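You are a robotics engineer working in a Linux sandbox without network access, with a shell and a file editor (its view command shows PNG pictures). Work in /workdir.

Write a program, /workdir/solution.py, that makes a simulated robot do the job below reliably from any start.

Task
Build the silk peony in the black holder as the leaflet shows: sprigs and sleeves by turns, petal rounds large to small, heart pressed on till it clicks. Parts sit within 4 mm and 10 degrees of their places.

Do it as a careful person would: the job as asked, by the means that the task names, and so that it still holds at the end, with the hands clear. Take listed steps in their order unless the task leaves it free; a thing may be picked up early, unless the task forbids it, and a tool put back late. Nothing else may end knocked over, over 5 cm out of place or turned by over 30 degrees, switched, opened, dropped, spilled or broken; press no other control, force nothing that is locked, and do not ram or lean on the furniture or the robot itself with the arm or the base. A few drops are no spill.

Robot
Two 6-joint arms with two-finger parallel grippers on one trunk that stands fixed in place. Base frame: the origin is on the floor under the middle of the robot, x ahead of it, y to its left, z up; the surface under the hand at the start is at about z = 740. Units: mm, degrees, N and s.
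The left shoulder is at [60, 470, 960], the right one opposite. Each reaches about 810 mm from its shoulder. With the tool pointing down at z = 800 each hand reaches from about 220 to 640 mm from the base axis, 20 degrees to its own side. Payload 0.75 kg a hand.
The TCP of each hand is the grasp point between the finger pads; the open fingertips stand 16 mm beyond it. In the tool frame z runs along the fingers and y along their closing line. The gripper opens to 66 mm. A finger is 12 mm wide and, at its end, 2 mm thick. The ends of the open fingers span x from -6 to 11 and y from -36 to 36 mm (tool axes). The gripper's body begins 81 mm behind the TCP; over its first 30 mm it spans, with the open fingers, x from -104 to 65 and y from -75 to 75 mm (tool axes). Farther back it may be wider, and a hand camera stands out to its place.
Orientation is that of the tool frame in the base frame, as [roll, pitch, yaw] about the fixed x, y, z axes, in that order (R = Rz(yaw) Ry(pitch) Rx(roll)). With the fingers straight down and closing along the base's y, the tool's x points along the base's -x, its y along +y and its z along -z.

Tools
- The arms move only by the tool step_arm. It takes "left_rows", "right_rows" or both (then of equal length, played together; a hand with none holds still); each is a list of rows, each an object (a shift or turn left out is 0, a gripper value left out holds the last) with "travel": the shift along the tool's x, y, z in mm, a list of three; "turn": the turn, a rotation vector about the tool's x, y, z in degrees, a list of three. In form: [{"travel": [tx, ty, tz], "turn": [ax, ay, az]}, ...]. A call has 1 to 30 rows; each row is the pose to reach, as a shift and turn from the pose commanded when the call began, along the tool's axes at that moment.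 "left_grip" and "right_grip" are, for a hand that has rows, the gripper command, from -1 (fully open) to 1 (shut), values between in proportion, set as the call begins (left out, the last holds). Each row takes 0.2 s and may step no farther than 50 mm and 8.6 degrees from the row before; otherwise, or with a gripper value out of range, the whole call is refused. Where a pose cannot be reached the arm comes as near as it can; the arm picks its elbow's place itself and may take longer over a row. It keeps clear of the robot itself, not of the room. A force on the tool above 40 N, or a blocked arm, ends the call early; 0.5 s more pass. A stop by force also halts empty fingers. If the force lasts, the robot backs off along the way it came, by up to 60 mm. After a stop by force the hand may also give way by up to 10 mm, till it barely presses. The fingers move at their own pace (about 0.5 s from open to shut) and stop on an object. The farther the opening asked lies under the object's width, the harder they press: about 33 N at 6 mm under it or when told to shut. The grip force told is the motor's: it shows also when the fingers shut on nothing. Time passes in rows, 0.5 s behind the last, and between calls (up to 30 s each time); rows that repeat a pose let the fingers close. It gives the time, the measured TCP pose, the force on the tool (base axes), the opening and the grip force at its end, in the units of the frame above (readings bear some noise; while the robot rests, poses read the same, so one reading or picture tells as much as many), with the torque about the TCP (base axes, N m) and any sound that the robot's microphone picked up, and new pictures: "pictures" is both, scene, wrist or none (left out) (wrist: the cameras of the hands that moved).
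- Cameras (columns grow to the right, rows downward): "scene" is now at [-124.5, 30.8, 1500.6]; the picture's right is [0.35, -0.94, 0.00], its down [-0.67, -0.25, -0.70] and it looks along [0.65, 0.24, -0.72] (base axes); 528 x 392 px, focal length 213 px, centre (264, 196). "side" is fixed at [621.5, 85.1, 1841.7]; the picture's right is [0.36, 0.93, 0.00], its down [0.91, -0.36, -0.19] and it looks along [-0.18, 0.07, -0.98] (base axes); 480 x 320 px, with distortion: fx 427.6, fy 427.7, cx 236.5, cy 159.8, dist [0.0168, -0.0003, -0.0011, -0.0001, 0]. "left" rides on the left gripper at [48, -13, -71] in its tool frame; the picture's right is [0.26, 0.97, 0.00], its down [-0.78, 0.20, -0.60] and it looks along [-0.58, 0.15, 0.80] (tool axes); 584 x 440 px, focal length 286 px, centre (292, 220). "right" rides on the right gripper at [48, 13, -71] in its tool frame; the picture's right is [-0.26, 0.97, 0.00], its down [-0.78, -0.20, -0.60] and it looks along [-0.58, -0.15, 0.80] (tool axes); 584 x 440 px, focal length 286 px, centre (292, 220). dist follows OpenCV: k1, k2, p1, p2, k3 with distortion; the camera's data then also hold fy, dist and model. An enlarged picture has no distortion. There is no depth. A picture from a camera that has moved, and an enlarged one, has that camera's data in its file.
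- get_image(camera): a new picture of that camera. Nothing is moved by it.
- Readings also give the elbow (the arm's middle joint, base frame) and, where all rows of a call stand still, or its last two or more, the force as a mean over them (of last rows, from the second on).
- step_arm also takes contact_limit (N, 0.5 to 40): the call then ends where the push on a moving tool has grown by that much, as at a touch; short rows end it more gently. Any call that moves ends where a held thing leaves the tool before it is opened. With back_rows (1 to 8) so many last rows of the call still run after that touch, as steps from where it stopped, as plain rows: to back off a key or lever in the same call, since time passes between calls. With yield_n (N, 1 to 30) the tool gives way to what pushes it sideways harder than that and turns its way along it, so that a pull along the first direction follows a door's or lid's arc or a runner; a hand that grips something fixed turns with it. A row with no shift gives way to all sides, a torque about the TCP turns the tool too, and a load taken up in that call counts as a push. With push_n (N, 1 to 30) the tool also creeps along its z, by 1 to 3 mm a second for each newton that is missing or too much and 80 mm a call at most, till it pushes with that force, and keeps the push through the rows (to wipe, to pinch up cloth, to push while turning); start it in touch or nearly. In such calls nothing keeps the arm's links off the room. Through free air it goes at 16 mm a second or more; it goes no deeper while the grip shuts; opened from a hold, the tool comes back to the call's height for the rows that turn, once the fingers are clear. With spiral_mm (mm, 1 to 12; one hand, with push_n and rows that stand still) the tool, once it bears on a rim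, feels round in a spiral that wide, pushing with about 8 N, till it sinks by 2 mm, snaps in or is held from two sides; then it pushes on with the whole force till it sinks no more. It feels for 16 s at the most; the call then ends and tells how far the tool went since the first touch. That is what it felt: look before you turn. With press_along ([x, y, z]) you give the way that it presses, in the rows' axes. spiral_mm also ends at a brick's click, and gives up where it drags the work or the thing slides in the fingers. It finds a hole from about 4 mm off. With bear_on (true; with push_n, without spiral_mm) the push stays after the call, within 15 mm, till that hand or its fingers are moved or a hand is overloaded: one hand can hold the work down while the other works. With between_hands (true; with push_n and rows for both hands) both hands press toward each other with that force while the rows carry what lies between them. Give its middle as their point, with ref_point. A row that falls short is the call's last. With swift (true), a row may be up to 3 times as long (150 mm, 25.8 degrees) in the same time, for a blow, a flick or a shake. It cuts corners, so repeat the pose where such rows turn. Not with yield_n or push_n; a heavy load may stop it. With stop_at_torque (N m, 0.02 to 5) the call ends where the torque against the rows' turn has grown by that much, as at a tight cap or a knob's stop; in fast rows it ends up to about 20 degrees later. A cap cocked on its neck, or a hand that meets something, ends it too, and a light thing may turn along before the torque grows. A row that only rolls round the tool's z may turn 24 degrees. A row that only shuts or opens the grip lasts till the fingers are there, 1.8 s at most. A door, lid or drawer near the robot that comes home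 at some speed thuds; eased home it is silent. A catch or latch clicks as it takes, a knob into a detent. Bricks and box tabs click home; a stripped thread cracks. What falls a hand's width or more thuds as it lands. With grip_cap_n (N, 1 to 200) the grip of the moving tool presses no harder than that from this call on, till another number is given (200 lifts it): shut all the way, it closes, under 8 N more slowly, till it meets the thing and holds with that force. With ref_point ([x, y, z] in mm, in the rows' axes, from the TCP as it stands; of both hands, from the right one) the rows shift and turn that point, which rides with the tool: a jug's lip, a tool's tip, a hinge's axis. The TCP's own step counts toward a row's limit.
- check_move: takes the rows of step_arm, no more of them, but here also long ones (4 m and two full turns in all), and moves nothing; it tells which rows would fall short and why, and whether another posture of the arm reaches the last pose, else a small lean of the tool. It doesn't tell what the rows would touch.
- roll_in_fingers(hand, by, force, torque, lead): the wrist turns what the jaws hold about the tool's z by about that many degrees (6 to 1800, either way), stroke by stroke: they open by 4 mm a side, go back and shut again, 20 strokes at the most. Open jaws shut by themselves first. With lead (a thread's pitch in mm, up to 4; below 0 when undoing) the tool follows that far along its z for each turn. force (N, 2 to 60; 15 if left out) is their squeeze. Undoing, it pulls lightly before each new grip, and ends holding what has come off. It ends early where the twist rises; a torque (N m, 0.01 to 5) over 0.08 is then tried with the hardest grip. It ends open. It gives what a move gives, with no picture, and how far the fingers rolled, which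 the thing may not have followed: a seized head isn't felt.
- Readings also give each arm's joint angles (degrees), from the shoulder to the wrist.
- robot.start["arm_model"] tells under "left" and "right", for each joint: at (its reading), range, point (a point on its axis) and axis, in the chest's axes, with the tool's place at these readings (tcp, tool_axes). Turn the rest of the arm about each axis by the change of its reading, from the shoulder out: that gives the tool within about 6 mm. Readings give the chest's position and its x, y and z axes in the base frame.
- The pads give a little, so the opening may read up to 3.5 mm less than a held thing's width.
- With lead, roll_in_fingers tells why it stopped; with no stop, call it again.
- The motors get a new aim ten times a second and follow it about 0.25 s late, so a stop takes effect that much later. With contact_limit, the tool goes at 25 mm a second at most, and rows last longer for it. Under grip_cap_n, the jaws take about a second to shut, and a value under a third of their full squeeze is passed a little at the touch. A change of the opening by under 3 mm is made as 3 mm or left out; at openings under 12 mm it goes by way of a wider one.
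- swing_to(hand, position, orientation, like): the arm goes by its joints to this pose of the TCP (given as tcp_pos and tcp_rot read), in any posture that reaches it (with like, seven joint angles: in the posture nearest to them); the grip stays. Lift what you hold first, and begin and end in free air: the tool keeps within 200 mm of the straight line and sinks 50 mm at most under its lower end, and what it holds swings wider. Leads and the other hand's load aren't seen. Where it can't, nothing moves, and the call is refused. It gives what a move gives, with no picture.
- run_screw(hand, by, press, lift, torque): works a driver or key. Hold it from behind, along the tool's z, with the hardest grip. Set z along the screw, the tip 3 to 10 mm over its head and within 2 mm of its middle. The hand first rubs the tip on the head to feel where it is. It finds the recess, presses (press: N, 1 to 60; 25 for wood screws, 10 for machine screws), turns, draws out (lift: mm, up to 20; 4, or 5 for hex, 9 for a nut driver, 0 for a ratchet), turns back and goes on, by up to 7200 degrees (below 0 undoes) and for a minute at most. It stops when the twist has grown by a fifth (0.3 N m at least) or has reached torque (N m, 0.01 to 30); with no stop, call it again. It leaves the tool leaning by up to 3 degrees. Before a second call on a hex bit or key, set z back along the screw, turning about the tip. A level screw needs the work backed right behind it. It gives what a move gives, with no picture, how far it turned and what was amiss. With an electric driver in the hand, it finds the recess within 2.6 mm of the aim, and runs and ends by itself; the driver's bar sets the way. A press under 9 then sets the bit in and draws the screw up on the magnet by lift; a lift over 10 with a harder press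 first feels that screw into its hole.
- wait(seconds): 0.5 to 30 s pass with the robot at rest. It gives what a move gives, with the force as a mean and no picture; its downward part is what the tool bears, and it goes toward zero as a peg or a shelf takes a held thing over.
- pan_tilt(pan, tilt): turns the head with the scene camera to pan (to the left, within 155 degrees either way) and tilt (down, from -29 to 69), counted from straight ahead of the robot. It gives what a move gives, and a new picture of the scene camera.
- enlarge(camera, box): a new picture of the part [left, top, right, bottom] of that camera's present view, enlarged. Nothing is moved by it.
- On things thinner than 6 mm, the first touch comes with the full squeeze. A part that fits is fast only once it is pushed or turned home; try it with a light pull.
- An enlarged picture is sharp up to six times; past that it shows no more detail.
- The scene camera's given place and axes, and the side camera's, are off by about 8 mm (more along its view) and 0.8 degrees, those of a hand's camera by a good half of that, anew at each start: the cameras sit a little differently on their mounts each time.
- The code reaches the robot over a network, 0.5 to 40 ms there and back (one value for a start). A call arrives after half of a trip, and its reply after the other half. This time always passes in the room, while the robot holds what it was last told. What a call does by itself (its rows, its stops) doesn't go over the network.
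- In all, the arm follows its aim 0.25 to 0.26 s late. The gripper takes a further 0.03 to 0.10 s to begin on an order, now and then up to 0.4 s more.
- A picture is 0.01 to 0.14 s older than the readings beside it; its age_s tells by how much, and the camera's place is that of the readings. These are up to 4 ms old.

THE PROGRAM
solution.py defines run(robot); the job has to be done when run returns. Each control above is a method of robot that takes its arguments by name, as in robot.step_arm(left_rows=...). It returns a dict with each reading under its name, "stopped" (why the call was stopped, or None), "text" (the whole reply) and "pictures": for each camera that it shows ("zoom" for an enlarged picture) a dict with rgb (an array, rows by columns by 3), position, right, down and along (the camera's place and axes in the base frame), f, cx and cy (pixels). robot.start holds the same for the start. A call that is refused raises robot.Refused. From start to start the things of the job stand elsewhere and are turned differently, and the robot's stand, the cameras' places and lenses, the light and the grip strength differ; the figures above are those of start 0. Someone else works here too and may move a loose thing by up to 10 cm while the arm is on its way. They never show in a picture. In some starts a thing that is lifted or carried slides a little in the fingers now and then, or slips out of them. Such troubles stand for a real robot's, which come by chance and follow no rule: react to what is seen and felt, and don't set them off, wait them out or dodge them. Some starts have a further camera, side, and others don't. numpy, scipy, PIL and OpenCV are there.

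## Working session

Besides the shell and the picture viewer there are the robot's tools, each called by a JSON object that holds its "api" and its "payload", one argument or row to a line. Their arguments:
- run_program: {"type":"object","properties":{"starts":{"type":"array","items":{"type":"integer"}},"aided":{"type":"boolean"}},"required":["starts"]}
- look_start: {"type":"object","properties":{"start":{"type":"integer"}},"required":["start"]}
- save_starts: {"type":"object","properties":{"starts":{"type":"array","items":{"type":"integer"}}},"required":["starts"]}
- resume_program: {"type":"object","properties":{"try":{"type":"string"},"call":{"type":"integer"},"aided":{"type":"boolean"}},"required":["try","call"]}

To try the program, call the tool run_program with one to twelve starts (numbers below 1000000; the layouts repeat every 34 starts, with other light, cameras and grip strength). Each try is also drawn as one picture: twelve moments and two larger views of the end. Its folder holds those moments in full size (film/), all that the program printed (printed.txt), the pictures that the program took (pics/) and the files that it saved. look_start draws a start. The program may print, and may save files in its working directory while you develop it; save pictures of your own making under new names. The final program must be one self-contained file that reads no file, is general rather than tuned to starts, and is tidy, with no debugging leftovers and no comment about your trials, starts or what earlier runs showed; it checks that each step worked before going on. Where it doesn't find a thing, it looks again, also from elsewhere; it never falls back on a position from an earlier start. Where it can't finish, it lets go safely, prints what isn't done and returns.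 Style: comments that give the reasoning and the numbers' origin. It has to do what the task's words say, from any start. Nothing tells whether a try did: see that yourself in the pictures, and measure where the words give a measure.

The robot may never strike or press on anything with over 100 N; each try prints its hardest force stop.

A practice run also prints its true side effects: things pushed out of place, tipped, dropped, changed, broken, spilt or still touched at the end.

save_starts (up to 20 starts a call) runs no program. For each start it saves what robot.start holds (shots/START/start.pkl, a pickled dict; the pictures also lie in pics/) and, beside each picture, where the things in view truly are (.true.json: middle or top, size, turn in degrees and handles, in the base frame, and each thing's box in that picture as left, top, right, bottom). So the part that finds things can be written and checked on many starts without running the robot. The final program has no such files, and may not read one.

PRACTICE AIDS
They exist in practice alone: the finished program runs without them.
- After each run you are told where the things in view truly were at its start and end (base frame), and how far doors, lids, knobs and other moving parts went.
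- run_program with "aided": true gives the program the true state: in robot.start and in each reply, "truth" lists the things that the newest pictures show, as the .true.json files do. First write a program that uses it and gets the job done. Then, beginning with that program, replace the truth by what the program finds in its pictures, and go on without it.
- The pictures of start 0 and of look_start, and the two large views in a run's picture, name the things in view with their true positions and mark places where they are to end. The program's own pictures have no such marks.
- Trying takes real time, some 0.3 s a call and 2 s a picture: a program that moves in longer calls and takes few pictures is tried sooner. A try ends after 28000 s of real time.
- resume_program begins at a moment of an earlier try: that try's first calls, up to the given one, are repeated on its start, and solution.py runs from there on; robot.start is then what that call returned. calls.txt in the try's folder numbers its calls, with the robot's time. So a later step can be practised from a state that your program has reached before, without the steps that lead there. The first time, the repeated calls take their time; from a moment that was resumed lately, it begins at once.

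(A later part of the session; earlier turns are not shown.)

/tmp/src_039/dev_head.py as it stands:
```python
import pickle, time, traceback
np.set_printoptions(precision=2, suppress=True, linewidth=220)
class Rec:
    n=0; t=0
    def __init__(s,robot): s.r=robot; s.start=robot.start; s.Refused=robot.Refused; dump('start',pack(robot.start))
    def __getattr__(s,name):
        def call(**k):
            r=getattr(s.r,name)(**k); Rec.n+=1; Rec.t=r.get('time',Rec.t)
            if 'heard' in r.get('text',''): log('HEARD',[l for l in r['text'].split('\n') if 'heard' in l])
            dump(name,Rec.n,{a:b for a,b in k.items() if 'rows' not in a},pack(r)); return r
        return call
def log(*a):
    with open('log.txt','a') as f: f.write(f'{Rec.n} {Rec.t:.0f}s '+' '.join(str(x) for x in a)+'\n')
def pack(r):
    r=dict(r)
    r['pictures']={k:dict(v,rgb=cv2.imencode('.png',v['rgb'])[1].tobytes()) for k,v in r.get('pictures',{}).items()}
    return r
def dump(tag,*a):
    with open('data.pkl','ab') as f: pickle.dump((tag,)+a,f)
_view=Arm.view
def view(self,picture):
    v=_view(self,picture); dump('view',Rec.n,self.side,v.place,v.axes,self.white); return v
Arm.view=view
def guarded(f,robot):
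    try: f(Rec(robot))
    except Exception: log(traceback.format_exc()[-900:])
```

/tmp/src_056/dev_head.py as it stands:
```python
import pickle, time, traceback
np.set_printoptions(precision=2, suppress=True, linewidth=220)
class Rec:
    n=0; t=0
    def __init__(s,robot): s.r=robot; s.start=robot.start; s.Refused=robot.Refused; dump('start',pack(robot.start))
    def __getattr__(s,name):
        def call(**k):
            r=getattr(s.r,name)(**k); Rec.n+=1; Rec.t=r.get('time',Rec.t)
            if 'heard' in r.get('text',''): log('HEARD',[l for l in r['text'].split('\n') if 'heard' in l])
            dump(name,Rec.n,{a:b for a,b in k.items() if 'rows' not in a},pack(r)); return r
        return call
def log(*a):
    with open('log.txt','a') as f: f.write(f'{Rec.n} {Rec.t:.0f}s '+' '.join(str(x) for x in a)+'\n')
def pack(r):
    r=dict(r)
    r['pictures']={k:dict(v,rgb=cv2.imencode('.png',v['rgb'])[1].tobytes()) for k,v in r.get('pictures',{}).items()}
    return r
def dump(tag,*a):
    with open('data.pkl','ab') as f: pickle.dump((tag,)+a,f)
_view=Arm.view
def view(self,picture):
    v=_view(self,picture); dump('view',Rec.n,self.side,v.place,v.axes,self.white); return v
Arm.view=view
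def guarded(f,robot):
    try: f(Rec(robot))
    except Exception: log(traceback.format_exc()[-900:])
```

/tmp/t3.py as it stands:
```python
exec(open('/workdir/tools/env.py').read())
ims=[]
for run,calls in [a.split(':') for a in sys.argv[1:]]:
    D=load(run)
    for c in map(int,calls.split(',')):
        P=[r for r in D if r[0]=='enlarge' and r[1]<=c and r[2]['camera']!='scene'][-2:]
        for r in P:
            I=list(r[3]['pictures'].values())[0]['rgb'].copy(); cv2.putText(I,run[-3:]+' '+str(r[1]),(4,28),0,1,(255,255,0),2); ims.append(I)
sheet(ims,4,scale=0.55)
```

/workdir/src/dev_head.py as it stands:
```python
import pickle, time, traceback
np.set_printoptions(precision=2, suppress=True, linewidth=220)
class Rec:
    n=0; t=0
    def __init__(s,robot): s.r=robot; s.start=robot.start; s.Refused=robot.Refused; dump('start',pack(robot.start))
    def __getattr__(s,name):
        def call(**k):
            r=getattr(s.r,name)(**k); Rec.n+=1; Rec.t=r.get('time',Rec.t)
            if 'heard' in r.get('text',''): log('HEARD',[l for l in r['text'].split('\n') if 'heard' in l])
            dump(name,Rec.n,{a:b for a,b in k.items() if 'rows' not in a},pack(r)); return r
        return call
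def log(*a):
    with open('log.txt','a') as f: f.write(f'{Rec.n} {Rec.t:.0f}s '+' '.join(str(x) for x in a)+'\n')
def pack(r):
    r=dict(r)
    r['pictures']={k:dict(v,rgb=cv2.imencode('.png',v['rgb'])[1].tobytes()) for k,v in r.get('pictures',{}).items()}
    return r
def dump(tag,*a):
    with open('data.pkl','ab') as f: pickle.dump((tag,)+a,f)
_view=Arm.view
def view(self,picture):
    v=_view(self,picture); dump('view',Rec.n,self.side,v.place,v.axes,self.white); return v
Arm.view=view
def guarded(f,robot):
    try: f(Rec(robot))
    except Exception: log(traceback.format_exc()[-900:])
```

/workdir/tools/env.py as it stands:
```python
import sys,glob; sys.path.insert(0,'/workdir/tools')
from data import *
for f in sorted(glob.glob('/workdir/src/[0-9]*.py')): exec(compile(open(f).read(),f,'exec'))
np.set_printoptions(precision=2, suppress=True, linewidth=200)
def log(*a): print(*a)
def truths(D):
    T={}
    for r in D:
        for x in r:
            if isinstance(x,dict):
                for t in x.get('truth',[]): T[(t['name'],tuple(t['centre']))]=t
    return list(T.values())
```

```bash
cd /workdir; grep -v -E "travel|watching|enter|watch " runs/057_start183/log.txt | cut -c1-190
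```

```text
13 1341s survey [('42 mm petal round', [475.0, -83.0, 748.0]), ('56 mm petal round', [513.0, 168.0, 748.0]), ('stamen', [426.0, 51.0, 747.0]), ('heart', [413.0, -181.0, 756.0])] 0
18 1349s confirm ('round', 98) 1.0
26 1349s survey [('42 mm petal round', [474.0, -83.0, 748.0]), ('56 mm petal round', [513.0, 168.0, 748.0]), ('stamen', [426.0, 51.0, 747.0]), ('heart', [413.0, -181.0, 756.0])] 0
27 1349s fallen [507.69  34.8  967.  ] [-17.69 -18.24 -19.  ]
32 1359s inspect 70 mm petal round [500.61  34.99 972.31] [-7.09  0.19  5.31] 0.07829607155127627
39 1365s down [0.68 0.37 3.52] [-0.21 -0.09 -0.22] [ 4.4  5.2  2.9 -1.8  5.3  4.6  5.5] out 0.23
47 1372s down [0.29 0.31 0.03] [-0.03 -0.15 -0.35] [-6.4 -7.5 -6.   6.   1.3  3.   5.8] out -0.01
48 1373s gripped 70 mm petal round 11.6 -14.189258821220449 24 [-0.4   0.   -0.91] [ 4.86  0.   17.24]
57 1387s down [-3.33  4.13 -3.9 ] [-0.75 -0.63 -0.29] [ 3.   4.4  5.2  4.6  5.7  9.  13.8] out -5.27
58 1389s opened 21 21.4
64 1396s inspect 70 mm petal round [393.96 134.   747.76] [-3.04  2.    0.26] 0.08282663909633892
70 1403s down [ 0.06 -0.41 -0.31] [-0.08  0.19 -0.45] [3.9 3.5 5.1 5.8 5.6 5.9] out 0.34
71 1404s gripped 70 mm petal round 12.3 -75.08488257421598 30 [-0.5  -0.   -0.87] [ 7.12 -0.   19.25]
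83 1428s sight 70 mm petal round mouth [ 0.38 -0.52  0.58] 0.03 end [-3.42  1.33  0.67] 0.02
104 1450s above 13 [ 0.07 -0.59  2.74]
111 1456s led 36.5 [ 1.15  0.29 36.9 ]
112 1458s opened 21 21.2
115 1465s confirm ('round', 70) 13.5
120 1473s inspect 56 mm petal round [513.83 167.96 747.67] [1.25 0.06 0.17] 0.1326594422225287
126 1479s down [ 0.37 -0.69  0.37] [ 0.15 -0.14  0.1 ] [5.3 5.2 6.3 5.3 5.7 6.6] out 0.69
127 1480s gripped 56 mm petal round 54.2 -48.723393636998956 40 [-0.65  0.   -0.76] [19.62 -0.   22.89]
139 1505s sight 56 mm petal round mouth [ 0.06 -0.55  0.84] 0.01 end [-2.76 -1.59  2.97] 0.03
160 1527s above 13 [ 0.32 -0.8  -1.89]
167 1533s led 17.579594618280037 [ 1.23  0.68 17.29]
168 1534s opened 60 60.5
171 1540s confirm ('round', 56) 15.0
171 1540s relocate 42 mm petal round right [473.61 -82.93 747.5 ] [361.    6.  747.5] 58.10149016725588
176 1548s inspect 42 mm petal round [475.99 -83.81 746.84] [ 2.39 -0.87 -0.66] 0.1595330341166193
183 1555s down [ 1.2  -0.32  0.66] [ 0.39 -0.31  0.  ] [5.2 4.1 4.7 4.1 4.6 4.1 5.6] out 0.66
184 1557s gripped 42 mm petal round 40.1 13.101490167255882 24 [-0.41  0.   -0.91] [10.75 -0.   21.49]
192 1568s down [ 0.65  0.57 -0.53] [ 0.16 -0.14 -0.19] [-2.1  2.4  3.9  5.   4.2  5.3] out 0.83
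193 1569s opened 54 53.6
200 1583s inspect 42 mm petal round [360.67   7.59 748.41] [-0.33  1.59  0.91] 0.019115915732406157
207 1590s down [-0.82 -0.31  1.96] [-0.11  0.01  0.28] [4.6 4.8 5.6 5.8 5.9 5.9 5.9] out -0.18
208 1591s gripped 42 mm petal round 39.2 -72.02824713870413 34 [-0.56  0.   -0.83] [13.78 -0.   18.86]
220 1615s TROUBLE the underside of the 42 mm petal round is not in sight
226 1626s confirm ('round', 70) 5.5
234 1626s survey [('stamen', [426.0, 50.0, 747.0]), ('heart', [413.0, -181.0, 756.0])] 0
245 1650s TROUBLE the underside of the 42 mm petal round is not in sight
251 1662s confirm ('round', 70) 6.0
259 1662s survey [('stamen', [426.0, 51.0, 747.0]), ('heart', [413.0, -181.0, 756.0])] 0
266 1675s down [-0.11 -0.37 -0.39] [-0.06  0.21  0.26] [5.1 3.9 5.1 5.4 4.9 5.4] out 0.25
267 1676s opened 54 53.9
273 1682s inspect 42 mm petal round [360.68   7.21 748.08] [-0.32  1.21  0.58] 0.015442816847951775
280 1690s down [-0.07  0.48  0.79] [ 0.35 -0.05  0.1 ] [5.1 4.8 2.8 4.6 4.9 4.1 4.7] out -0.44
281 1692s gripped 42 mm petal round 40.1 -87.02824713870413 34 [-0.56  0.   -0.83] [14.62 -0.   19.8 ]
292 1712s sight 42 mm petal round mouth [ 0.66 -0.58  0.77] 0.27 end [-0.57 -1.09  2.1 ] 0.04
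313 1734s above 13 [ 0.25  0.55 -0.73]
315 1735s led 7.840790319072923 [0.21 0.38 5.18]
316 1737s opened 46 46.4
319 1742s confirm ('round', 42) 16.0
324 1750s outline stamen [429.21  50.72 747.48] [-0.06  0.    1.  ] 0.12131640906808953
324 1750s inspect stamen [429.21  50.72 747.48] [ 3.39 -0.14  0.48] 0.12131640906808953
330 1756s down [ 0.15 -1.19  0.96] [-0.1   0.17  0.46] [4.8 4.8 3.5 4.  5.  4.7] out 0.99
331 1758s gripped stamen 20.8 -3.8857904862860266 40 [-0.64 -0.   -0.77] [12.73  0.   22.33]
342 1776s sight stamen mouth [ 0.35 -0.45  0.85] 0.42 end [-1.1  -0.79  0.78] 0.11
354 1790s above 5 [-0.15  0.25 -2.72]
359 1794s led 5.683153092918364 [-0.8   1.1   5.21]
360 1796s opened 27 26.8
363 1802s confirm ('stamen', 0) 18.5
363 1802s relocate heart right [ 412.87 -181.21  756.  ] [370.  -3. 756.] 54.296864989188855
368 1811s outline heart [ 414.79 -180.19  753.4 ] [-0.02 -0.01  1.  ] 0.1464230016985774
368 1811s inspect heart [ 414.79 -180.19  753.4 ] [ 1.92  1.02 -2.6 ] 0.1464230016985774
375 1818s down [-0.27 -0.8  -0.21] [-0.17 -0.15 -0.26] [4.4 4.  5.1 4.5 4.9 4.8 4.1] out -0.71
376 1819s gripped heart 14.0 39.296864989188855 18 [-0.31 -0.   -0.95] [ 9.29 -0.   25.61]
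385 1830s down [-1.57 -1.24  0.04] [ 0.57 -0.15  0.28] [3.8 3.4 5.  4.5 4.2 3.6 5.8] out -1.91
386 1831s opened 27 26.9
393 1845s outline heart [373.58  -4.38 753.85] [ 0.03 -0.07  1.  ] 0.12527663044514026
393 1845s inspect heart [373.58  -4.38 753.85] [ 3.58 -1.38 -2.15] 0.12527663044514026
399 1851s down [ 0.07 -0.61 -0.79] [-0.22  0.19  0.57] [4.7 4.9 4.5 5.2 5.3 5.1] out 0.55
400 1852s gripped heart 14.5 -71.75952230085842 34 [-0.56  0.   -0.83] [11.78 -0.   25.42]
411 1870s sight heart mouth [ 0.08 -0.33  1.18] 0.14 end [-1.52 -0.61  0.98] 0.14
419 1879s above 2 [-0.05 -0.33 -1.97]
426 1885s TROUBLE the heart did not go in
432 1896s confirm ('round', 42) 15.5
433 1896s confirm ('stamen', 0) 18.5
441 1896s survey [] 0
449 1910s down [ 0.25  1.54 -0.62] [-0.29 -0.18  0.05] [4.3 5.3 5.6 5.1 5.3 5.  4.9] out -1.14
450 1912s opened 27 26.5
456 1919s outline heart [368.88   3.21 754.57] [-0.01  0.01  1.  ] 0.11081710926951042
456 1919s inspect heart [368.88   3.21 754.57] [-1.12 -2.79 -1.43] 0.11081710926951042
462 1926s down [-0.1  -1.09 -0.24] [ 0.03  0.15 -0.26] [4.9 4.5 5.5 5.8 5.7 5.4] out 0.85
463 1927s gripped heart 14.6 -71.25297843759712 34 [-0.56 -0.   -0.83] [12.02 -0.   25.32]
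474 1944s sight heart mouth [0.23 0.08 1.07] 0.51 end [-0.41 -1.09  1.23] 0.0
494 1961s above 13 [-0.48 -0.39 -1.24]
497 1964s led 2.961973972848954 [-0.56 -0.03  4.75]
498 1964s press [ 0.26 -0.99  6.58] [-3.7, 3.5, -3.1] 19 [-0.28 -0.33  0.13]
499 1965s press [ 0.47 -0.69  5.48] [-9.8, 10.1, -5.0] 15 [-0.28 -0.33  0.13]
500 1966s press [1.49 0.17 1.49] [-10.4, 9.0, -4.3] 9 [-0.33 -0.15 -0.29]
501 1967s press [0.83 0.92 4.95] [-13.3, 12.2, -5.0] 10 [-0.05  0.14 -0.29]
502 1967s press [-0.97  0.97  4.51] [-1.7, 1.9, 3.6] 7 [-0.21 -0.26  0.02]
503 1968s press [-0.28  0.28  6.55] [2.8, -3.4, 5.4] 7 [ 0.   -0.05  0.02]
504 1969s press [-1.22  1.39  6.9 ] [6.8, -6.0, 7.9] 4 [-0.28 -0.33  0.03]
505 1970s press [-1.79  1.19  7.09] [9.0, -8.9, 11.6] 2 [-0.29 -0.46 -0.01]
506 1970s press [-1.06  0.17  7.09] [3.1, -3.3, 9.1] 0 [-0.22 -0.39  0.08]
507 1971s press [0.21 0.13 7.31] [2.3, -2.9, 9.3] -3 [-0.32 -0.02 -0.04]
508 1972s press [-0.04 -0.43  7.31] [9.0, -7.6, 14.1] -5 [-0.2  -0.13 -0.03]
509 1972s press [ 0.06 -0.43  7.41] [7.5, -7.6, 14.7] -7 [-0.2  -0.13 -0.02]
510 1973s press [ 0.57 -1.29  7.17] [-8.9, 9.1, 6.2] -10 [0.14 0.11 0.42]
511 1974s press [-0.17  0.06  7.23] [-0.1, 0.3, 12.5] -13 [ 0.05 -0.23  0.04]
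512 1975s press [-0.54  0.92  7.21] [3.8, -3.1, 15.7] -15 [-0.09 -0.38 -0.16]
513 1976s press [-1.02  1.84  7.27] [0.8, -0.6, 15.2] -18 [-0.36 -0.54 -0.11]
514 1976s press [0.05 1.93 7.47] [8.3, -8.0, 20.1] -20 [-0.53 -0.36 -0.18]
515 1977s HEARD ['heard: snap']
515 1977s press [0.72 0.37 8.23] [-1.9, 1.7, 16.9] -22 [-0.19 -0.    0.02]
516 1980s eased [ 0.37 -0.82  7.95] [1.7, -1.2, -3.7] [ 0.01  0.08 -0.03]
517 1981s opened 22 21.6
521 1991s confirm ('heart', 0) 20.0
521 1991s DONE
```

```bash
cd /workdir; for f in $(grep -l "did not go in" runs/05[1567]*/log.txt); do echo == $f; grep -B12 "did not go in" $f | grep -E "sight|above|enter|TROUBLE" | cut -c1-130; done; python3 /tmp/t3.py 056_start170:919,943 057_start183:220,245
```

```text
== runs/051_start133/log.txt
524 772s sight sleeve mouth [ 0.54  0.3  -0.19] 0.06 end [0.39 0.37 0.47] 0.2
532 780s above 2 [-0.21  0.36 -0.21]
533 781s enter [ 0.61 -0.03 -0.24] [14.4, -13.1, 10.7]
534 782s enter [-0.07  0.28 -0.27] [13.1, -13.0, 11.5]
535 782s enter [-0.26  0.62 -0.28] [13.2, -12.6, 11.9]
536 783s enter [ 0.49 -0.11 -0.51] [13.6, -13.6, 13.4]
537 784s enter [ 0.11  0.4  -0.53] [12.0, -12.7, 14.1]
538 785s TROUBLE the sleeve did not go in
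== runs/055_start138/log.txt
92 162s sight stem mouth [ 0.02 -0.23  0.36] 0.22 end [0.24 0.83 0.87] 0.08
110 177s above 12 [0.2  0.33 0.13]
111 178s enter [0.08 0.35 0.34] [3.6, -3.0, 1.2]
112 178s enter [-0.01  0.22  0.65] [-1.2, 1.0, 4.0]
113 179s enter [-0.26  0.4   1.86] [0.5, 1.3, 4.7]
114 180s enter [-0.46  0.5   2.07] [0.9, 0.7, 5.5]
115 180s enter [-0.59  0.66  2.08] [-0.4, 0.9, 5.8]
116 182s TROUBLE the stem did not go in
849 1216s sight 98 mm petal round mouth [-0.12  0.26  0.53] 0.01 end [ 2.87 -0.9   0.88] 0.09
858 1224s above 3 [-0.03 -0.05 -1.8 ]
859 1225s enter [-0.23 -0.16 -2.6 ] [-2.9, 0.5, -1.7]
860 1226s enter [-1.34  0.26 -3.44] [9.8, -9.4, 4.7]
861 1226s enter [-1.46  0.84 -0.16] [16.2, -16.0, 7.8]
862 1227s enter [-0.8   0.1  -0.18] [15.8, -14.3, 8.4]
863 1228s enter [-0.54 -0.15 -0.19] [15.3, -14.3, 8.4]
864 1228s enter [-0.11 -0.68 -0.51] [14.4, -13.9, 9.6]
865 1230s TROUBLE the 98 mm petal round did not go in
== runs/055_start142/log.txt
328 480s sight sprig mouth [ 0.06 -0.08  2.09] 0.13 end [ 1.94 -0.34  2.37] 0.16
342 492s above 8 [-0.21 -0.28 -2.92]
343 493s enter [-1.7   0.83 -2.93] [1.7, -1.4, 0.9]
344 494s enter [-1.43  0.84 -0.33] [10.1, -9.4, 7.1]
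345 494s enter [-0.7   0.09 -0.24] [11.2, -9.1, 9.2]
346 495s enter [-0.27 -0.01 -0.26] [11.1, -9.5, 11.8]
347 496s enter [ 0.27  0.05 -0.17] [10.2, -9.8, 12.8]
348 497s enter [ 0.21  0.23 -0.18] [10.2, -8.5, 14.2]
349 498s TROUBLE the sprig did not go in
== runs/055_start151/log.txt
361 546s sight sleeve mouth [0.09 0.2  1.1 ] 0.21 end [ 3.11 -3.01  0.24] 0.18
381 563s above 13 [ 0.75 -0.23  0.44]
382 564s enter [ 0.63  0.31 -0.27] [-6.7, 5.6, -2.3]
383 564s enter [-0.59  1.3  -1.24] [-3.6, 2.9, 0.7]
384 565s enter [-1.32  1.78 -1.2 ] [4.8, -2.9, 5.1]
385 566s enter [-0.79  1.26 -0.09] [10.0, -7.3, 9.1]
386 566s enter [-2.23  0.92  0.03] [10.2, -8.3, 10.3]
387 568s TROUBLE the sleeve did not go in
== runs/055_start152/log.txt
194 301s sight sprig mouth [ 0.63 -0.4  -0.01] 0.3 end [ 0.86 -1.12  0.26] 0.16
214 318s above 13 [-0.66 -0.4  -0.35]
215 318s enter [-1.14 -0.13 -0.85] [9.3, -8.8, 3.3]
216 319s enter [-2.1   0.97 -0.65] [13.2, -13.3, 7.2]
217 320s enter [-0.43 -0.47 -0.54] [13.3, -13.4, 9.3]
218 321s enter [-0.02  0.35 -0.44] [11.9, -13.3, 11.5]
219 321s enter [ 0.13  0.7  -0.44] [13.1, -12.6, 11.0]
220 323s TROUBLE the sprig did not go in
== runs/056_start158/log.txt
786 1101s sight 112 mm petal round mouth [ 0.96  0.48 -0.39] 0.3 end [ 3.39 -1.12  0.07] 0.17
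797 1116s above 4 [-0.03 -0.23 -1.39]
798 1116s enter [ 0.73  1.63 -0.9 ] [11.6, -8.1, 3.9]
799 1117s enter [ 0.48  1.78 -0.01] [12.9, -9.9, 6.8]
800 1118s enter [ 0.9   1.14 -0.03] [13.5, -11.0, 7.3]
801 1119s enter [-0.44  0.2  -0.05] [13.0, -9.5, 9.0]
802 1119s enter [-0.89  0.34 -0.06] [12.2, -8.1, 10.5]
803 1120s enter [ 0.4  -0.57 -0.28] [11.4, -8.7, 10.6]
804 1121s TROUBLE the 112 mm petal round did not go in
== runs/057_start183/log.txt
411 1870s sight heart mouth [ 0.08 -0.33  1.18] 0.14 end [-1.52 -0.61  0.98] 0.14
419 1879s above 2 [-0.05 -0.33 -1.97]
420 1880s enter [-0.42  0.33 -0.05] [-7.7, 7.8, -1.9]
421 1880s enter [-0.99  0.79 -0.38] [-5.8, 5.1, 0.7]
422 1881s enter [-2.47  1.83 -0.04] [4.6, -4.6, 6.2]
423 1882s enter [-1.73  1.3  -0.03] [11.7, -8.9, 10.9]
424 1883s enter [ 0.64 -0.78 -0.  ] [11.3, -8.7, 13.4]
425 1883s enter [ 0.27 -0.32 -0.13] [8.7, -7.2, 12.5]
426 1885s TROUBLE the heart did not go in
```

View /workdir/view/a.png

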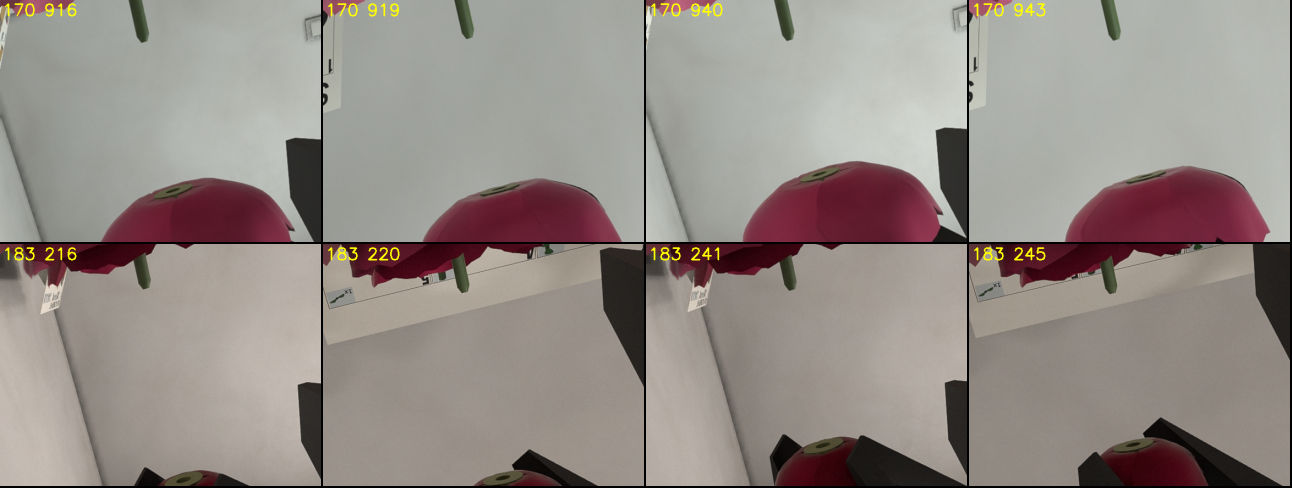

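```bash
cd /workdir && ls && wc -l src/* && cat tools/b2.sh && cat dev/f1.py | head -50 && ls dev
```

```text
__pycache__
cal
dev
pics
runs
shots
solution.py
src
start0
states
tools
view
  112 src/10_base.py
  206 src/20_arm.py
  268 src/30_survey.py
  120 src/35_close.py
   80 src/40_calibrate.py
  172 src/50_room.py
  355 src/70_job.py
  390 src/80_flower.py
   26 src/dev_head.py
 1729 total
cd /workdir; cat src/[0-9]*.py src/dev_head.py "$@" > solution.py; python3 -m py_compile solution.py
main=run
def print(*a): log('PRINT',*a)
def run(robot): guarded(main,robot)
calfit.py
calfit2.py
e1.py
e10.py
e11.py
e12.py
e13.py
e14.py
e15.py
e16.py
e17.py
e18.py
e2.py
e3.py
e4.py
e5.py
e6.py
e7.py
e8.py
e9.py
f1.py
f2.py
f3.py
kin.py
lib0.py
lib1.py
lib2.py
lib3.py
r.py
r1.py
r2.py
x1.py
```

```bash
cd /workdir && cat src/80_flower.py
```

```text
# ---------------------------------------------------------------- the flower

HOVER = 50      # this far above the tip, a camera level with the tip sees into a hub from 14 degrees below


class Florist(Bench):
    """The left hand threads, since the holder stands on its side; the right hand's camera guides it."""

    def __init__(self, robot):
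        super().__init__(robot)
        self.ring = None                # top of the holder's bore
        self.leaves = None              # direction of the last sprig's leaves

    def mouth(self):
        """Where the next part has to go in."""
        return self.tip if self.done else self.ring

    def rims(self):
        """Height of the highest thing on the wire."""
        return max([top for _, _, top in self.flower()[1:]], default=SEATS[0])

    def depth(self, part, grasp):
        """How far the part is led in; it slides the rest."""
        if part.kind == "stem":         # the fingers stay 28 mm over the holder
            return 24
        if grasp.width > 15:            # fingers outside the part would wedge in the cup below as they open: 12 mm over its rim
            return TIP - self.rims() + (PAD - grasp.foot) @ grasp.up - 12
        return min(TIP - SEATS[self.done - 1] - 4, 85)      # the wire stays 10 mm off the gripper's body

    def over(self, height):
        """From the mouth to the part, at this height of its way down. Over a far holder that way slants, to save reach."""
        slant = np.clip((reach("left", self.tip) - 625) / HOVER, 0, 0.33) if self.done else 0      # more would turn the elbow back
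        return height * UP - slant * max(height - 10, 0) * self.left.outward(self.tip)

    def threading_pose(self, part, grasp, bend, staggered):
        """Yaw and axes with which the left hand can lead the part in, its elbow and wrist bent by that much at least."""
        out = azimuth_of(self.left.outward(self.tip))
        yaws = out + np.array(sorted(range(-180, 180, 15), key=abs))
        if part.kind == "sprig" and staggered and self.leaves is not None:      # the leaflet turns each sprig by 60 degrees
            yaws = grasp.yaw + self.leaves + 60 - part.yaw + np.array([0, 180])
        # A round's hub has 6 degrees of play on the wire. Some is spent on reach where the hand cannot lean more in the cup.
        cramped = bend < 35 and grasp.tilt == STEEPEST.get(part.width)
        for askew, yaw in itertools.product((0, 4.5) if cramped else (0,), yaws):
            axes = grasp.upright(yaw, askew)
            ends = (self.left.solve(self.mouth() + self.over(height) - axes @ grasp.foot, axes) for height in (HOVER + 10, 10, -self.depth(part, grasp)))
            if all(joints is not None and min(joints[2] + 6, joints[4] + 10) > bend and abs(joints[[3, 5]]).max() < 190 - bend for joints in ends):
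                return yaw, axes
        return None

    def threading_grasp(self, part, staggered=False):
        """The best way for the left hand to take the part where it stands and thread it; None if there is none."""
        grasps = list(itertools.islice(self.grasps(self.left, part, self.heights(part)), 150))
        for bend, grasp in itertools.product((42, 31), grasps):
            if self.threading_pose(part, grasp, bend, staggered):
                return grasp
        return None

    def at_turn(self, part):
        """The scene as it will be when the last part of this kind is wanted."""
        turns, later = {step: done for done, step in enumerate(STEPS)}, copy.copy(self)
        later.done, later.margin = turns[part.kind, part.width], 4      # parts are put down up to 4 mm off the aim
        later.parts = [other for other in self.parts if turns.get((other.kind, other.width), later.done) >= later.done]
        return later

    def set_aside(self, part, arms, apart=lambda moved: True):
        """Move a part out of the shared patch: to the right, or to where the left hand will get it at its turn."""
        later = self.at_turn(part)
        return self.relocate(part, lambda moved: apart(moved) and (reach("left", moved.top) > SPAN > reach("right", moved.top) + 100
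                                                                   or later.threading_grasp(moved)), arms, False)

    def clear_round(self, part, within):
        """Set aside the nearest small part that is within so many mm of this one, if that can help to take this one."""
        near = sorted((other for other in self.parts if other is not part and part.distance(other) < within
                       and other.kind in ("sleeve", "calyx", "stamen", "heart")), key=part.distance)
        return (near and any(next(self.grasps(arm, part, self.heights(part, *near)), None) for arm in self.arms)
                and any(self.set_aside(other, self.arms, lambda moved: part.distance(moved) > 70) for other in near))

    def unblock(self, part):
        """One move that helps a part which cannot be fetched at its turn. False if there is none.

        Parts only ever go from the right to the shared patch and on to the left, so this comes to an end."""
        if not any(next(self.grasps(arm, part, self.heights(part)), None) for arm in self.arms):
            return 0 < part.width < 122 and self.draw_near(part) or self.clear_round(part, 70)
        if self.set_aside(part, [self.left]):
            return True
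        later = self.at_turn(part)
        crowd = sorted((other for other in later.parts if shared(other.top) and other.kind != "holder"), key=lambda other: other.top[0] + other.top[1] / 2)
        if next(later.grasps(self.right, part, later.heights(part)), None) and any(self.set_aside(other, [self.left]) for other in crowd):
            return True
        return not self.threading_grasp(part) and self.relocate(part, self.threading_grasp)

    def prepare(self):
        """Move what the growing flower would put out of reach, while the table's middle is still open."""
        def blocked(part):
            later = self.at_turn(part)
            return not (later.threading_grasp(part) or later.relocation(part, later.threading_grasp))

        for _ in range(20):
            parts = sorted((part for part in self.parts if part.kind not in ("holder", "stem")), key=lambda part: reach("left", part.top))
            if not any(blocked(part) and not log("blocked", part) and self.unblock(part) for part in parts):
                break

    def lift_off(self, width):
        """Put such a round back on the table if it has slipped into the flower's cup. False if it cannot be had there."""
        if not width or width in OUTSIDE:
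            return False
        part = Part("round", at_height(self.tip, self.rims()), width=width)
        view = self.scene_view(part.top, 180)
        if (pixel := match_hole(view, self.white, part, 55, part.top)) is None:
            return False
        part.top = view.on_level(pixel, part.top[2])
        log("fallen", part.top, part.top - self.tip)
        for arm in self.arms:           # the fingers go into the cup, so only the wire is in their way
            if grasp := next(self.grasps(arm, part, self.room.heights(self.flower()[:1])), None):
                self.parts.append(part)
                self.take(arm, part, grasp)
                self.set_down()
                return True
        return False

    def fetch(self, kind, width):
        """Get such a part into the left hand, clearing it and bringing it within reach as needed."""
        if not self.find(kind, width) and not self.lift_off(width):
            self.search(kind, width)
        for _ in range(8):
            parts = sorted(self.find(kind, width), key=lambda part: reach("left", part.top))
            if not any(map(self.advance, parts)) and not any(map(self.unblock, parts)):
                break
            if self.held:
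                return
        raise Trouble(f"the {Part(kind, UP, width=width)} " + ("cannot be reached" if parts else "is not in sight"))

    def advance(self, part):
        """One move toward having the part in the left hand. False if there is none."""
        if part.kind == "sprig" and self.clear_round(part, 9):
            return True                 # it may have stood on a leaf
        for staggered in (True, False) if part.kind == "sprig" else (False,):
            if grasp := self.threading_grasp(part, staggered):
                self.take(self.left, part, grasp)
                return True
            if self.relocate(part, lambda moved: self.threading_grasp(moved, staggered)):
                return True
        return False

    def lane(self):
        """Points round the way from the waiting part to the mouth."""
        return np.concatenate([circle(self.mouth() + self.over(height), 14, 8) for height in np.linspace(-10, HOVER + 8, 7)])

    def watch_poses(self):
        """Two postures of the right arm, up to 80 degrees apart, whose camera has the mouth and the part in clear view."""
        arm, room_at, mouth, found = self.right, self.room_for(self.right), self.mouth(), {}
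        # It looks down into the bore, and among the anthers; else up into the hub, as far as the rims leave the tip in sight.
        rise = {"stem": 180, "stamen": 100, "heart": 100}.get(self.held[1].kind, -20 if self.rims() < TIP - 20 else 0)
        for azimuth in range(10, 130, 5):
            for distance, tilt, swing in itertools.product((205, 230, 260, 300), (78, 66), (0, -12, 12, -22, 22)):
                axes = lean(azimuth + swing, tilt - np.degrees(np.arctan2(max(rise, 0), distance)))
                eye = mouth + rise * UP - distance * heading(azimuth)
                joints = arm.solve(eye - axes @ arm.camera_on_hand(arm.errors)[0], axes)
                if (joints is not None and joints[1] < 62 and joints[2] > 32 and joints[4] > 20     # a stretched arm sticks
                        and arm.sees(joints, self.lane(), 8) and room_at(joints)[0] > 30):
                    found[azimuth] = joints, distance
                    break
        pairs = [(a, b) for a, b in itertools.combinations(found, 2) if b - a >= 35]
        if not pairs:
            raise Trouble("the right hand finds no place to watch from")
        random = np.random.default_rng(self.setbacks)
        pair = min(pairs, key=lambda pair: abs(pair[1] - pair[0] - 80) + sum(found[a][1] for a in pair) / 4 + 30 * self.setbacks * random.uniform())
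        log("watch", [(a, found[a][1]) for a in pair])
        return sorted((found[a][0] for a in pair), key=lambda joints: norm(joints - arm.joints()))

    def sight(self):
        """Where the left hand has to bring its grasp's foot, for the part to meet the mouth.

        Both are in the same pictures, so the watching camera's own errors cancel."""
        _, part, grasp = self.held
        arm, mouth, views, feet, mouths, ends = self.right, self.mouth(), [], [], [], []
        arm.set_opening(66)
        for joints in self.watch_poses():
            self.travel(arm, joints)
            for _ in range(4):          # a rising arm ends up to 35 mm low
                miss = arm.approach(np.zeros(3), *true_chain(arm.side, joints, arm.errors)[:2])
                log("watching", miss, arm.sees(arm.joints(), self.lane()))
                if norm(miss) < 12 and arm.sees(arm.joints(), self.lane()):
                    break
            views.append(view := arm.look(mouth + self.over(HOVER) / 2, 105))
            feet.append(foot := self.left.point(grasp.foot))        # the waiting arm creeps by a millimetre or two
            mouths.append(find_end(view, arm.white, "wire", mouth, 12) if self.done else
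                          match_hole(view, arm.white, Part("holder", mouth), 15, mouth))
            ends.append(find_end(view, arm.white, part.kind, foot, 15) if part.kind in ENDS else
                        match_hole(view, arm.white, part, 26, foot))
            dump("foot", foot, mouth, str(part))
        if any(pixel is None for pixel in mouths):
            raise Trouble(f"the place for the {part} is not in sight")
        if any(pixel is None for pixel in ends):
            raise Trouble(f"the underside of the {part} is not in sight")
        seen, seen_miss = triangulate(views, mouths)
        for view, pixel, foot in zip(views, mouths, feet):
            view.place = seen - view.ray(pixel) * norm(seen - view.place) - foot
        offset, miss = triangulate(views, ends)
        log("sight", part, "mouth", seen - mouth, round(seen_miss, 2), "end", offset, round(miss, 2))
        if miss > 1 or seen_miss > 6:
            raise Trouble(f"the two views of the {part} disagree")
        self.tip = at_height(seen, TIP)
        if part.kind == "stem":
            self.ring = at_height(seen, mouth[2])
        return seen - offset

    def sink(self, offset, aim, by, axes=None):
        """Lower the left hand's command by so much and steer its point offset over aim. Gives what that then lacks to aim."""
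        self.left.approach(offset, at_height(aim, self.left.point(offset)[2] - max(by, 0)), axes, pace=4)
        return aim - self.left.point(offset)

    def line_up(self, offset, aim, axes, tolerance):
        """Come down to just above aim, and straight over it."""
        for height in (34, 22, 14, 9, 6, 4):
            self.sink(offset, aim + self.over(height), self.left.point(offset)[2] - aim[2] - height, axes if height > 10 else None)
        lack = aim - self.left.point(offset)
        for count in range(14):
            if norm(lack[:2]) < tolerance and lack[2] > -3:
                break
            lack = self.sink(offset, aim, min(-lack[2] - 1.5, 0.8))
        log("above", count, lack)
        return lack

    def enter(self, foot, aim, axes):
        """Bring the foot 4 mm past aim. False if it came to rest there instead."""
        # The 2.2 mm tip finds the 5 mm hole from 1.4 mm off, as the stem finds the bore; most of that is kept for errors of sight.
        lack = self.line_up(foot, aim, axes, 0.45)
        for _ in range(int((12 - lack[2]) / 2.5) + 1):      # the joints' friction alone may hold the hand back by 7 mm
            lack = self.sink(foot, aim, 2.5)
            log("enter", lack, self.left.value("wrist_force"))
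            if lack[2] > 4:
                return norm(lack[:2]) < 3       # else it has slid down beside the wire
        return False

    def thread(self):
        """Lead the held stem into the holder, or the held part onto the wire, and let go."""
        arm, part, grasp = self.held
        poses = (self.threading_pose(part, grasp, bend, staggered) for staggered in (True, False) for bend in (40, 29, 22))
        yaw, axes = next(filter(None, poses), (None, None))
        if yaw is None:
            raise Trouble(f"the {part} cannot be held over its place")
        self.travel(arm, arm.solve(self.mouth() + self.over(HOVER + 10) - axes @ grasp.foot, axes))
        for height in (HOVER + 3, HOVER):
            arm.approach(grasp.foot, self.mouth() + self.over(height), axes)
        aim, self.link.clicked = self.sight(), False
        if part.kind != "heart":        # the left hand will come down to where the right one stands
            self.park(self.right)
        if not self.enter(grasp.foot, aim, axes) and not self.link.clicked:
            arm.leave(HOVER * UP)
            raise Trouble(f"the {part} did not go in")
        # The stem has play in the holder and stays as it is nudged; each part that is led down draws it upright again.
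        aim, self.tip = aim + (self.ring - self.tip) * [1, 1, 0], at_height(self.ring, TIP)
        depth, lack = self.depth(part, grasp), aim - arm.point(grasp.foot)
        for _ in range(int(depth / 12) + 2):
            if lack[2] < depth - 3 or norm(lack[:2]) > 2:
                lack = self.sink(grasp.foot, aim, min(depth - lack[2] - 1, 12))
        log("led", depth, aim - arm.point(grasp.foot))
        if part.kind == "sprig":
            self.leaves = part.yaw + yaw - grasp.yaw
        if part.kind == "heart":
            self.press(grasp.foot, aim, axes)
        self.done += 1
        if part.kind == "stem":
            self.let_go(grasp.opening, 30 * UP - 70 * heading(yaw))
        else:
            self.let_go(grasp.width + (6 if grasp.width > 15 else 8), (TIP + 40 - arm.point(PAD)[2]) * UP)

    def seated(self, count):
        """Whether the scene camera shows a hub, not the bare wire, where the last of so many parts belongs."""
        top = self.ring + (self.tip - self.ring) * (SEATS[count - 1] - self.ring[2]) / (TIP - self.ring[2])
        view = self.scene_view(top, 140)
        line = top + np.arange(-12, 12, 0.5)[:, None] * unit(np.cross(top - view.place, UP))
        # Hubs are green or gold and 11 mm wide or more, the wire is 4; all round them has more blue.
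        width = 0.5 * (ndimage.map_coordinates(Colours(view.rgb, self.white).blue, view.pixel(line).T[::-1], order=1) < -0.12).sum()
        log("confirm", STEPS[count - 1], width)
        return width > 8

    def confirm(self):
        """The last part must be seen in its place; else that step counts as undone."""
        self.park_both()
        if not self.seated(self.done):
            self.done -= 1
            raise Trouble(f"the {STEPS[self.done][0]} is not in its place")

    def petals_shown(self):
        """The share of the watching camera's picture of the tip that the petals fill."""
        return Colours(self.right.look(self.tip, 105).rgb, self.right.white)["pink"].mean()

    def press(self, foot, aim, axes):
        """Push the heart home, harder and harder, till it clicks.

        It catches only if it is straight, so the fingers keep hold, and the soft wrist is turned against the load."""
        arm, (tcp, turned) = self.left, self.left.command
        for _ in range(36):             # a newton a step; push fits take up to 25 N, and the robot stops at 40
            if self.link.clicked or norm(arm.value("wrist_force")) > 37:
                break
            lack = self.sink(foot, aim, 2.5, axes)
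            log("press", lack, arm.value("wrist_force"), round(arm.command[0][2] - arm.read()[0][2]), turn_of(arm.pose()[1] @ axes.T))
        # Steering could now pry it off. On the straight way back to the unloaded command, friction keeps the hand still.
        arm.shift(tcp + 4 * UP - arm.command[0], turn_of(turned @ arm.command[1].T), pace=4)
        log("eased", aim - arm.point(foot), arm.value("wrist_force"), turn_of(arm.pose()[1] @ axes.T))
        if not self.link.clicked:       # a light pull tells: a heart that is fast lifts the flower
            before, height = self.petals_shown(), arm.point(foot)[2] + 7
            for _ in range(15):
                if arm.point(foot)[2] < height:
                    arm.approach(foot, at_height(aim, arm.point(foot)[2] + 3), axes)
            log("pulled", at_height(aim, height) - arm.point(foot), self.petals_shown() - before)
            if self.petals_shown() < before + 0.03:         # 7 mm make about 0.06
                raise Trouble("the heart did not click")

    def set_down(self):
        """Put what a hand holds, if anything, on the nearest free place."""
        if self.held:
            place = self.free_place(*self.held, lambda moved: True, True)
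            if place is None:
                raise Trouble(f"there is no place to put the {self.held[1]} down")
            self.put(*place)

    def recover(self):
        """Get the hands clear and see anew how things stand."""
        if not self.holds():
            self.held = None
        for arm in self.arms:
            if not (self.held and arm is self.held[0]):
                arm.load = arm.load[:0]
                arm.set_opening(np.clip(arm.opening() + 10, 22, 66))        # it may have shut on something
            if arm.point(PAD)[2] < TABLE + 60:
                arm.leave(75 * UP)
            elif self.done and norm((arm.point(PAD) - self.tip)[:2]) < 40 and arm.point(PAD)[2] < TIP + 40:
                arm.leave((TIP + 55 - arm.point(PAD)[2]) * UP)      # up along the wire
        self.park_both()
        for arm in self.arms:
            arm.settle()
        if self.done == 1 or self.done and self.seated(self.done - 1):      # else a fallen part hides the hubs
            self.confirm()
        if self.room:
            self.survey(self.scene_views())
        if self.held:       # a new grip may do better, above all on the five-sided heart, which can sit askew in the fingers
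            arm, part, _ = self.held
            if arm is self.right or (part.kind, part.width) != STEPS[self.done] or part.kind == "heart" or self.setbacks % 2 == 0:
                self.set_down()

    def step(self):
        if not self.done:
            if not self.find("holder"):
                raise Trouble("the holder is not in sight")
            self.ring = self.find("holder")[0].top
            self.tip = at_height(self.ring, TIP)
        if not self.held:
            if not self.done:
                self.prepare()
            self.fetch(*STEPS[self.done])
        self.thread()
        self.confirm()

    def attempt(self, action):
        """Up to eight tries, each after a new look at things."""
        for self.setbacks in range(8):
            try:
                if self.setbacks:
                    self.recover()
                return action()
            except (Trouble, self.robot.Refused) as trouble:
                log("TROUBLE", trouble)
                last = trouble
        raise Trouble(last)

    def give_up(self):
        """Put down what is held and take the hands away, as far as that still works."""
        for action in (self.recover, self.set_down, self.park_both):
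            try:
                action()
            except (Trouble, self.robot.Refused) as trouble:
                print(f"While letting go: {trouble}.")


def run(robot):
    florist = Florist(robot)
    try:
        florist.attempt(florist.calibrate)
        for _ in range(2 * len(STEPS)):     # a step that is found undone is done again, but not for ever
            florist.attempt(florist.step)
            if florist.done == len(STEPS):
                print("The peony is built, and its heart has clicked home.")
                return
        raise Trouble("parts keep coming off")
    except Trouble as trouble:
        florist.give_up()
        print(f"Not finished: {trouble}. Still to go on:", ", ".join(str(Part(kind, UP, width=width)) for kind, width in STEPS[florist.done:]))
```

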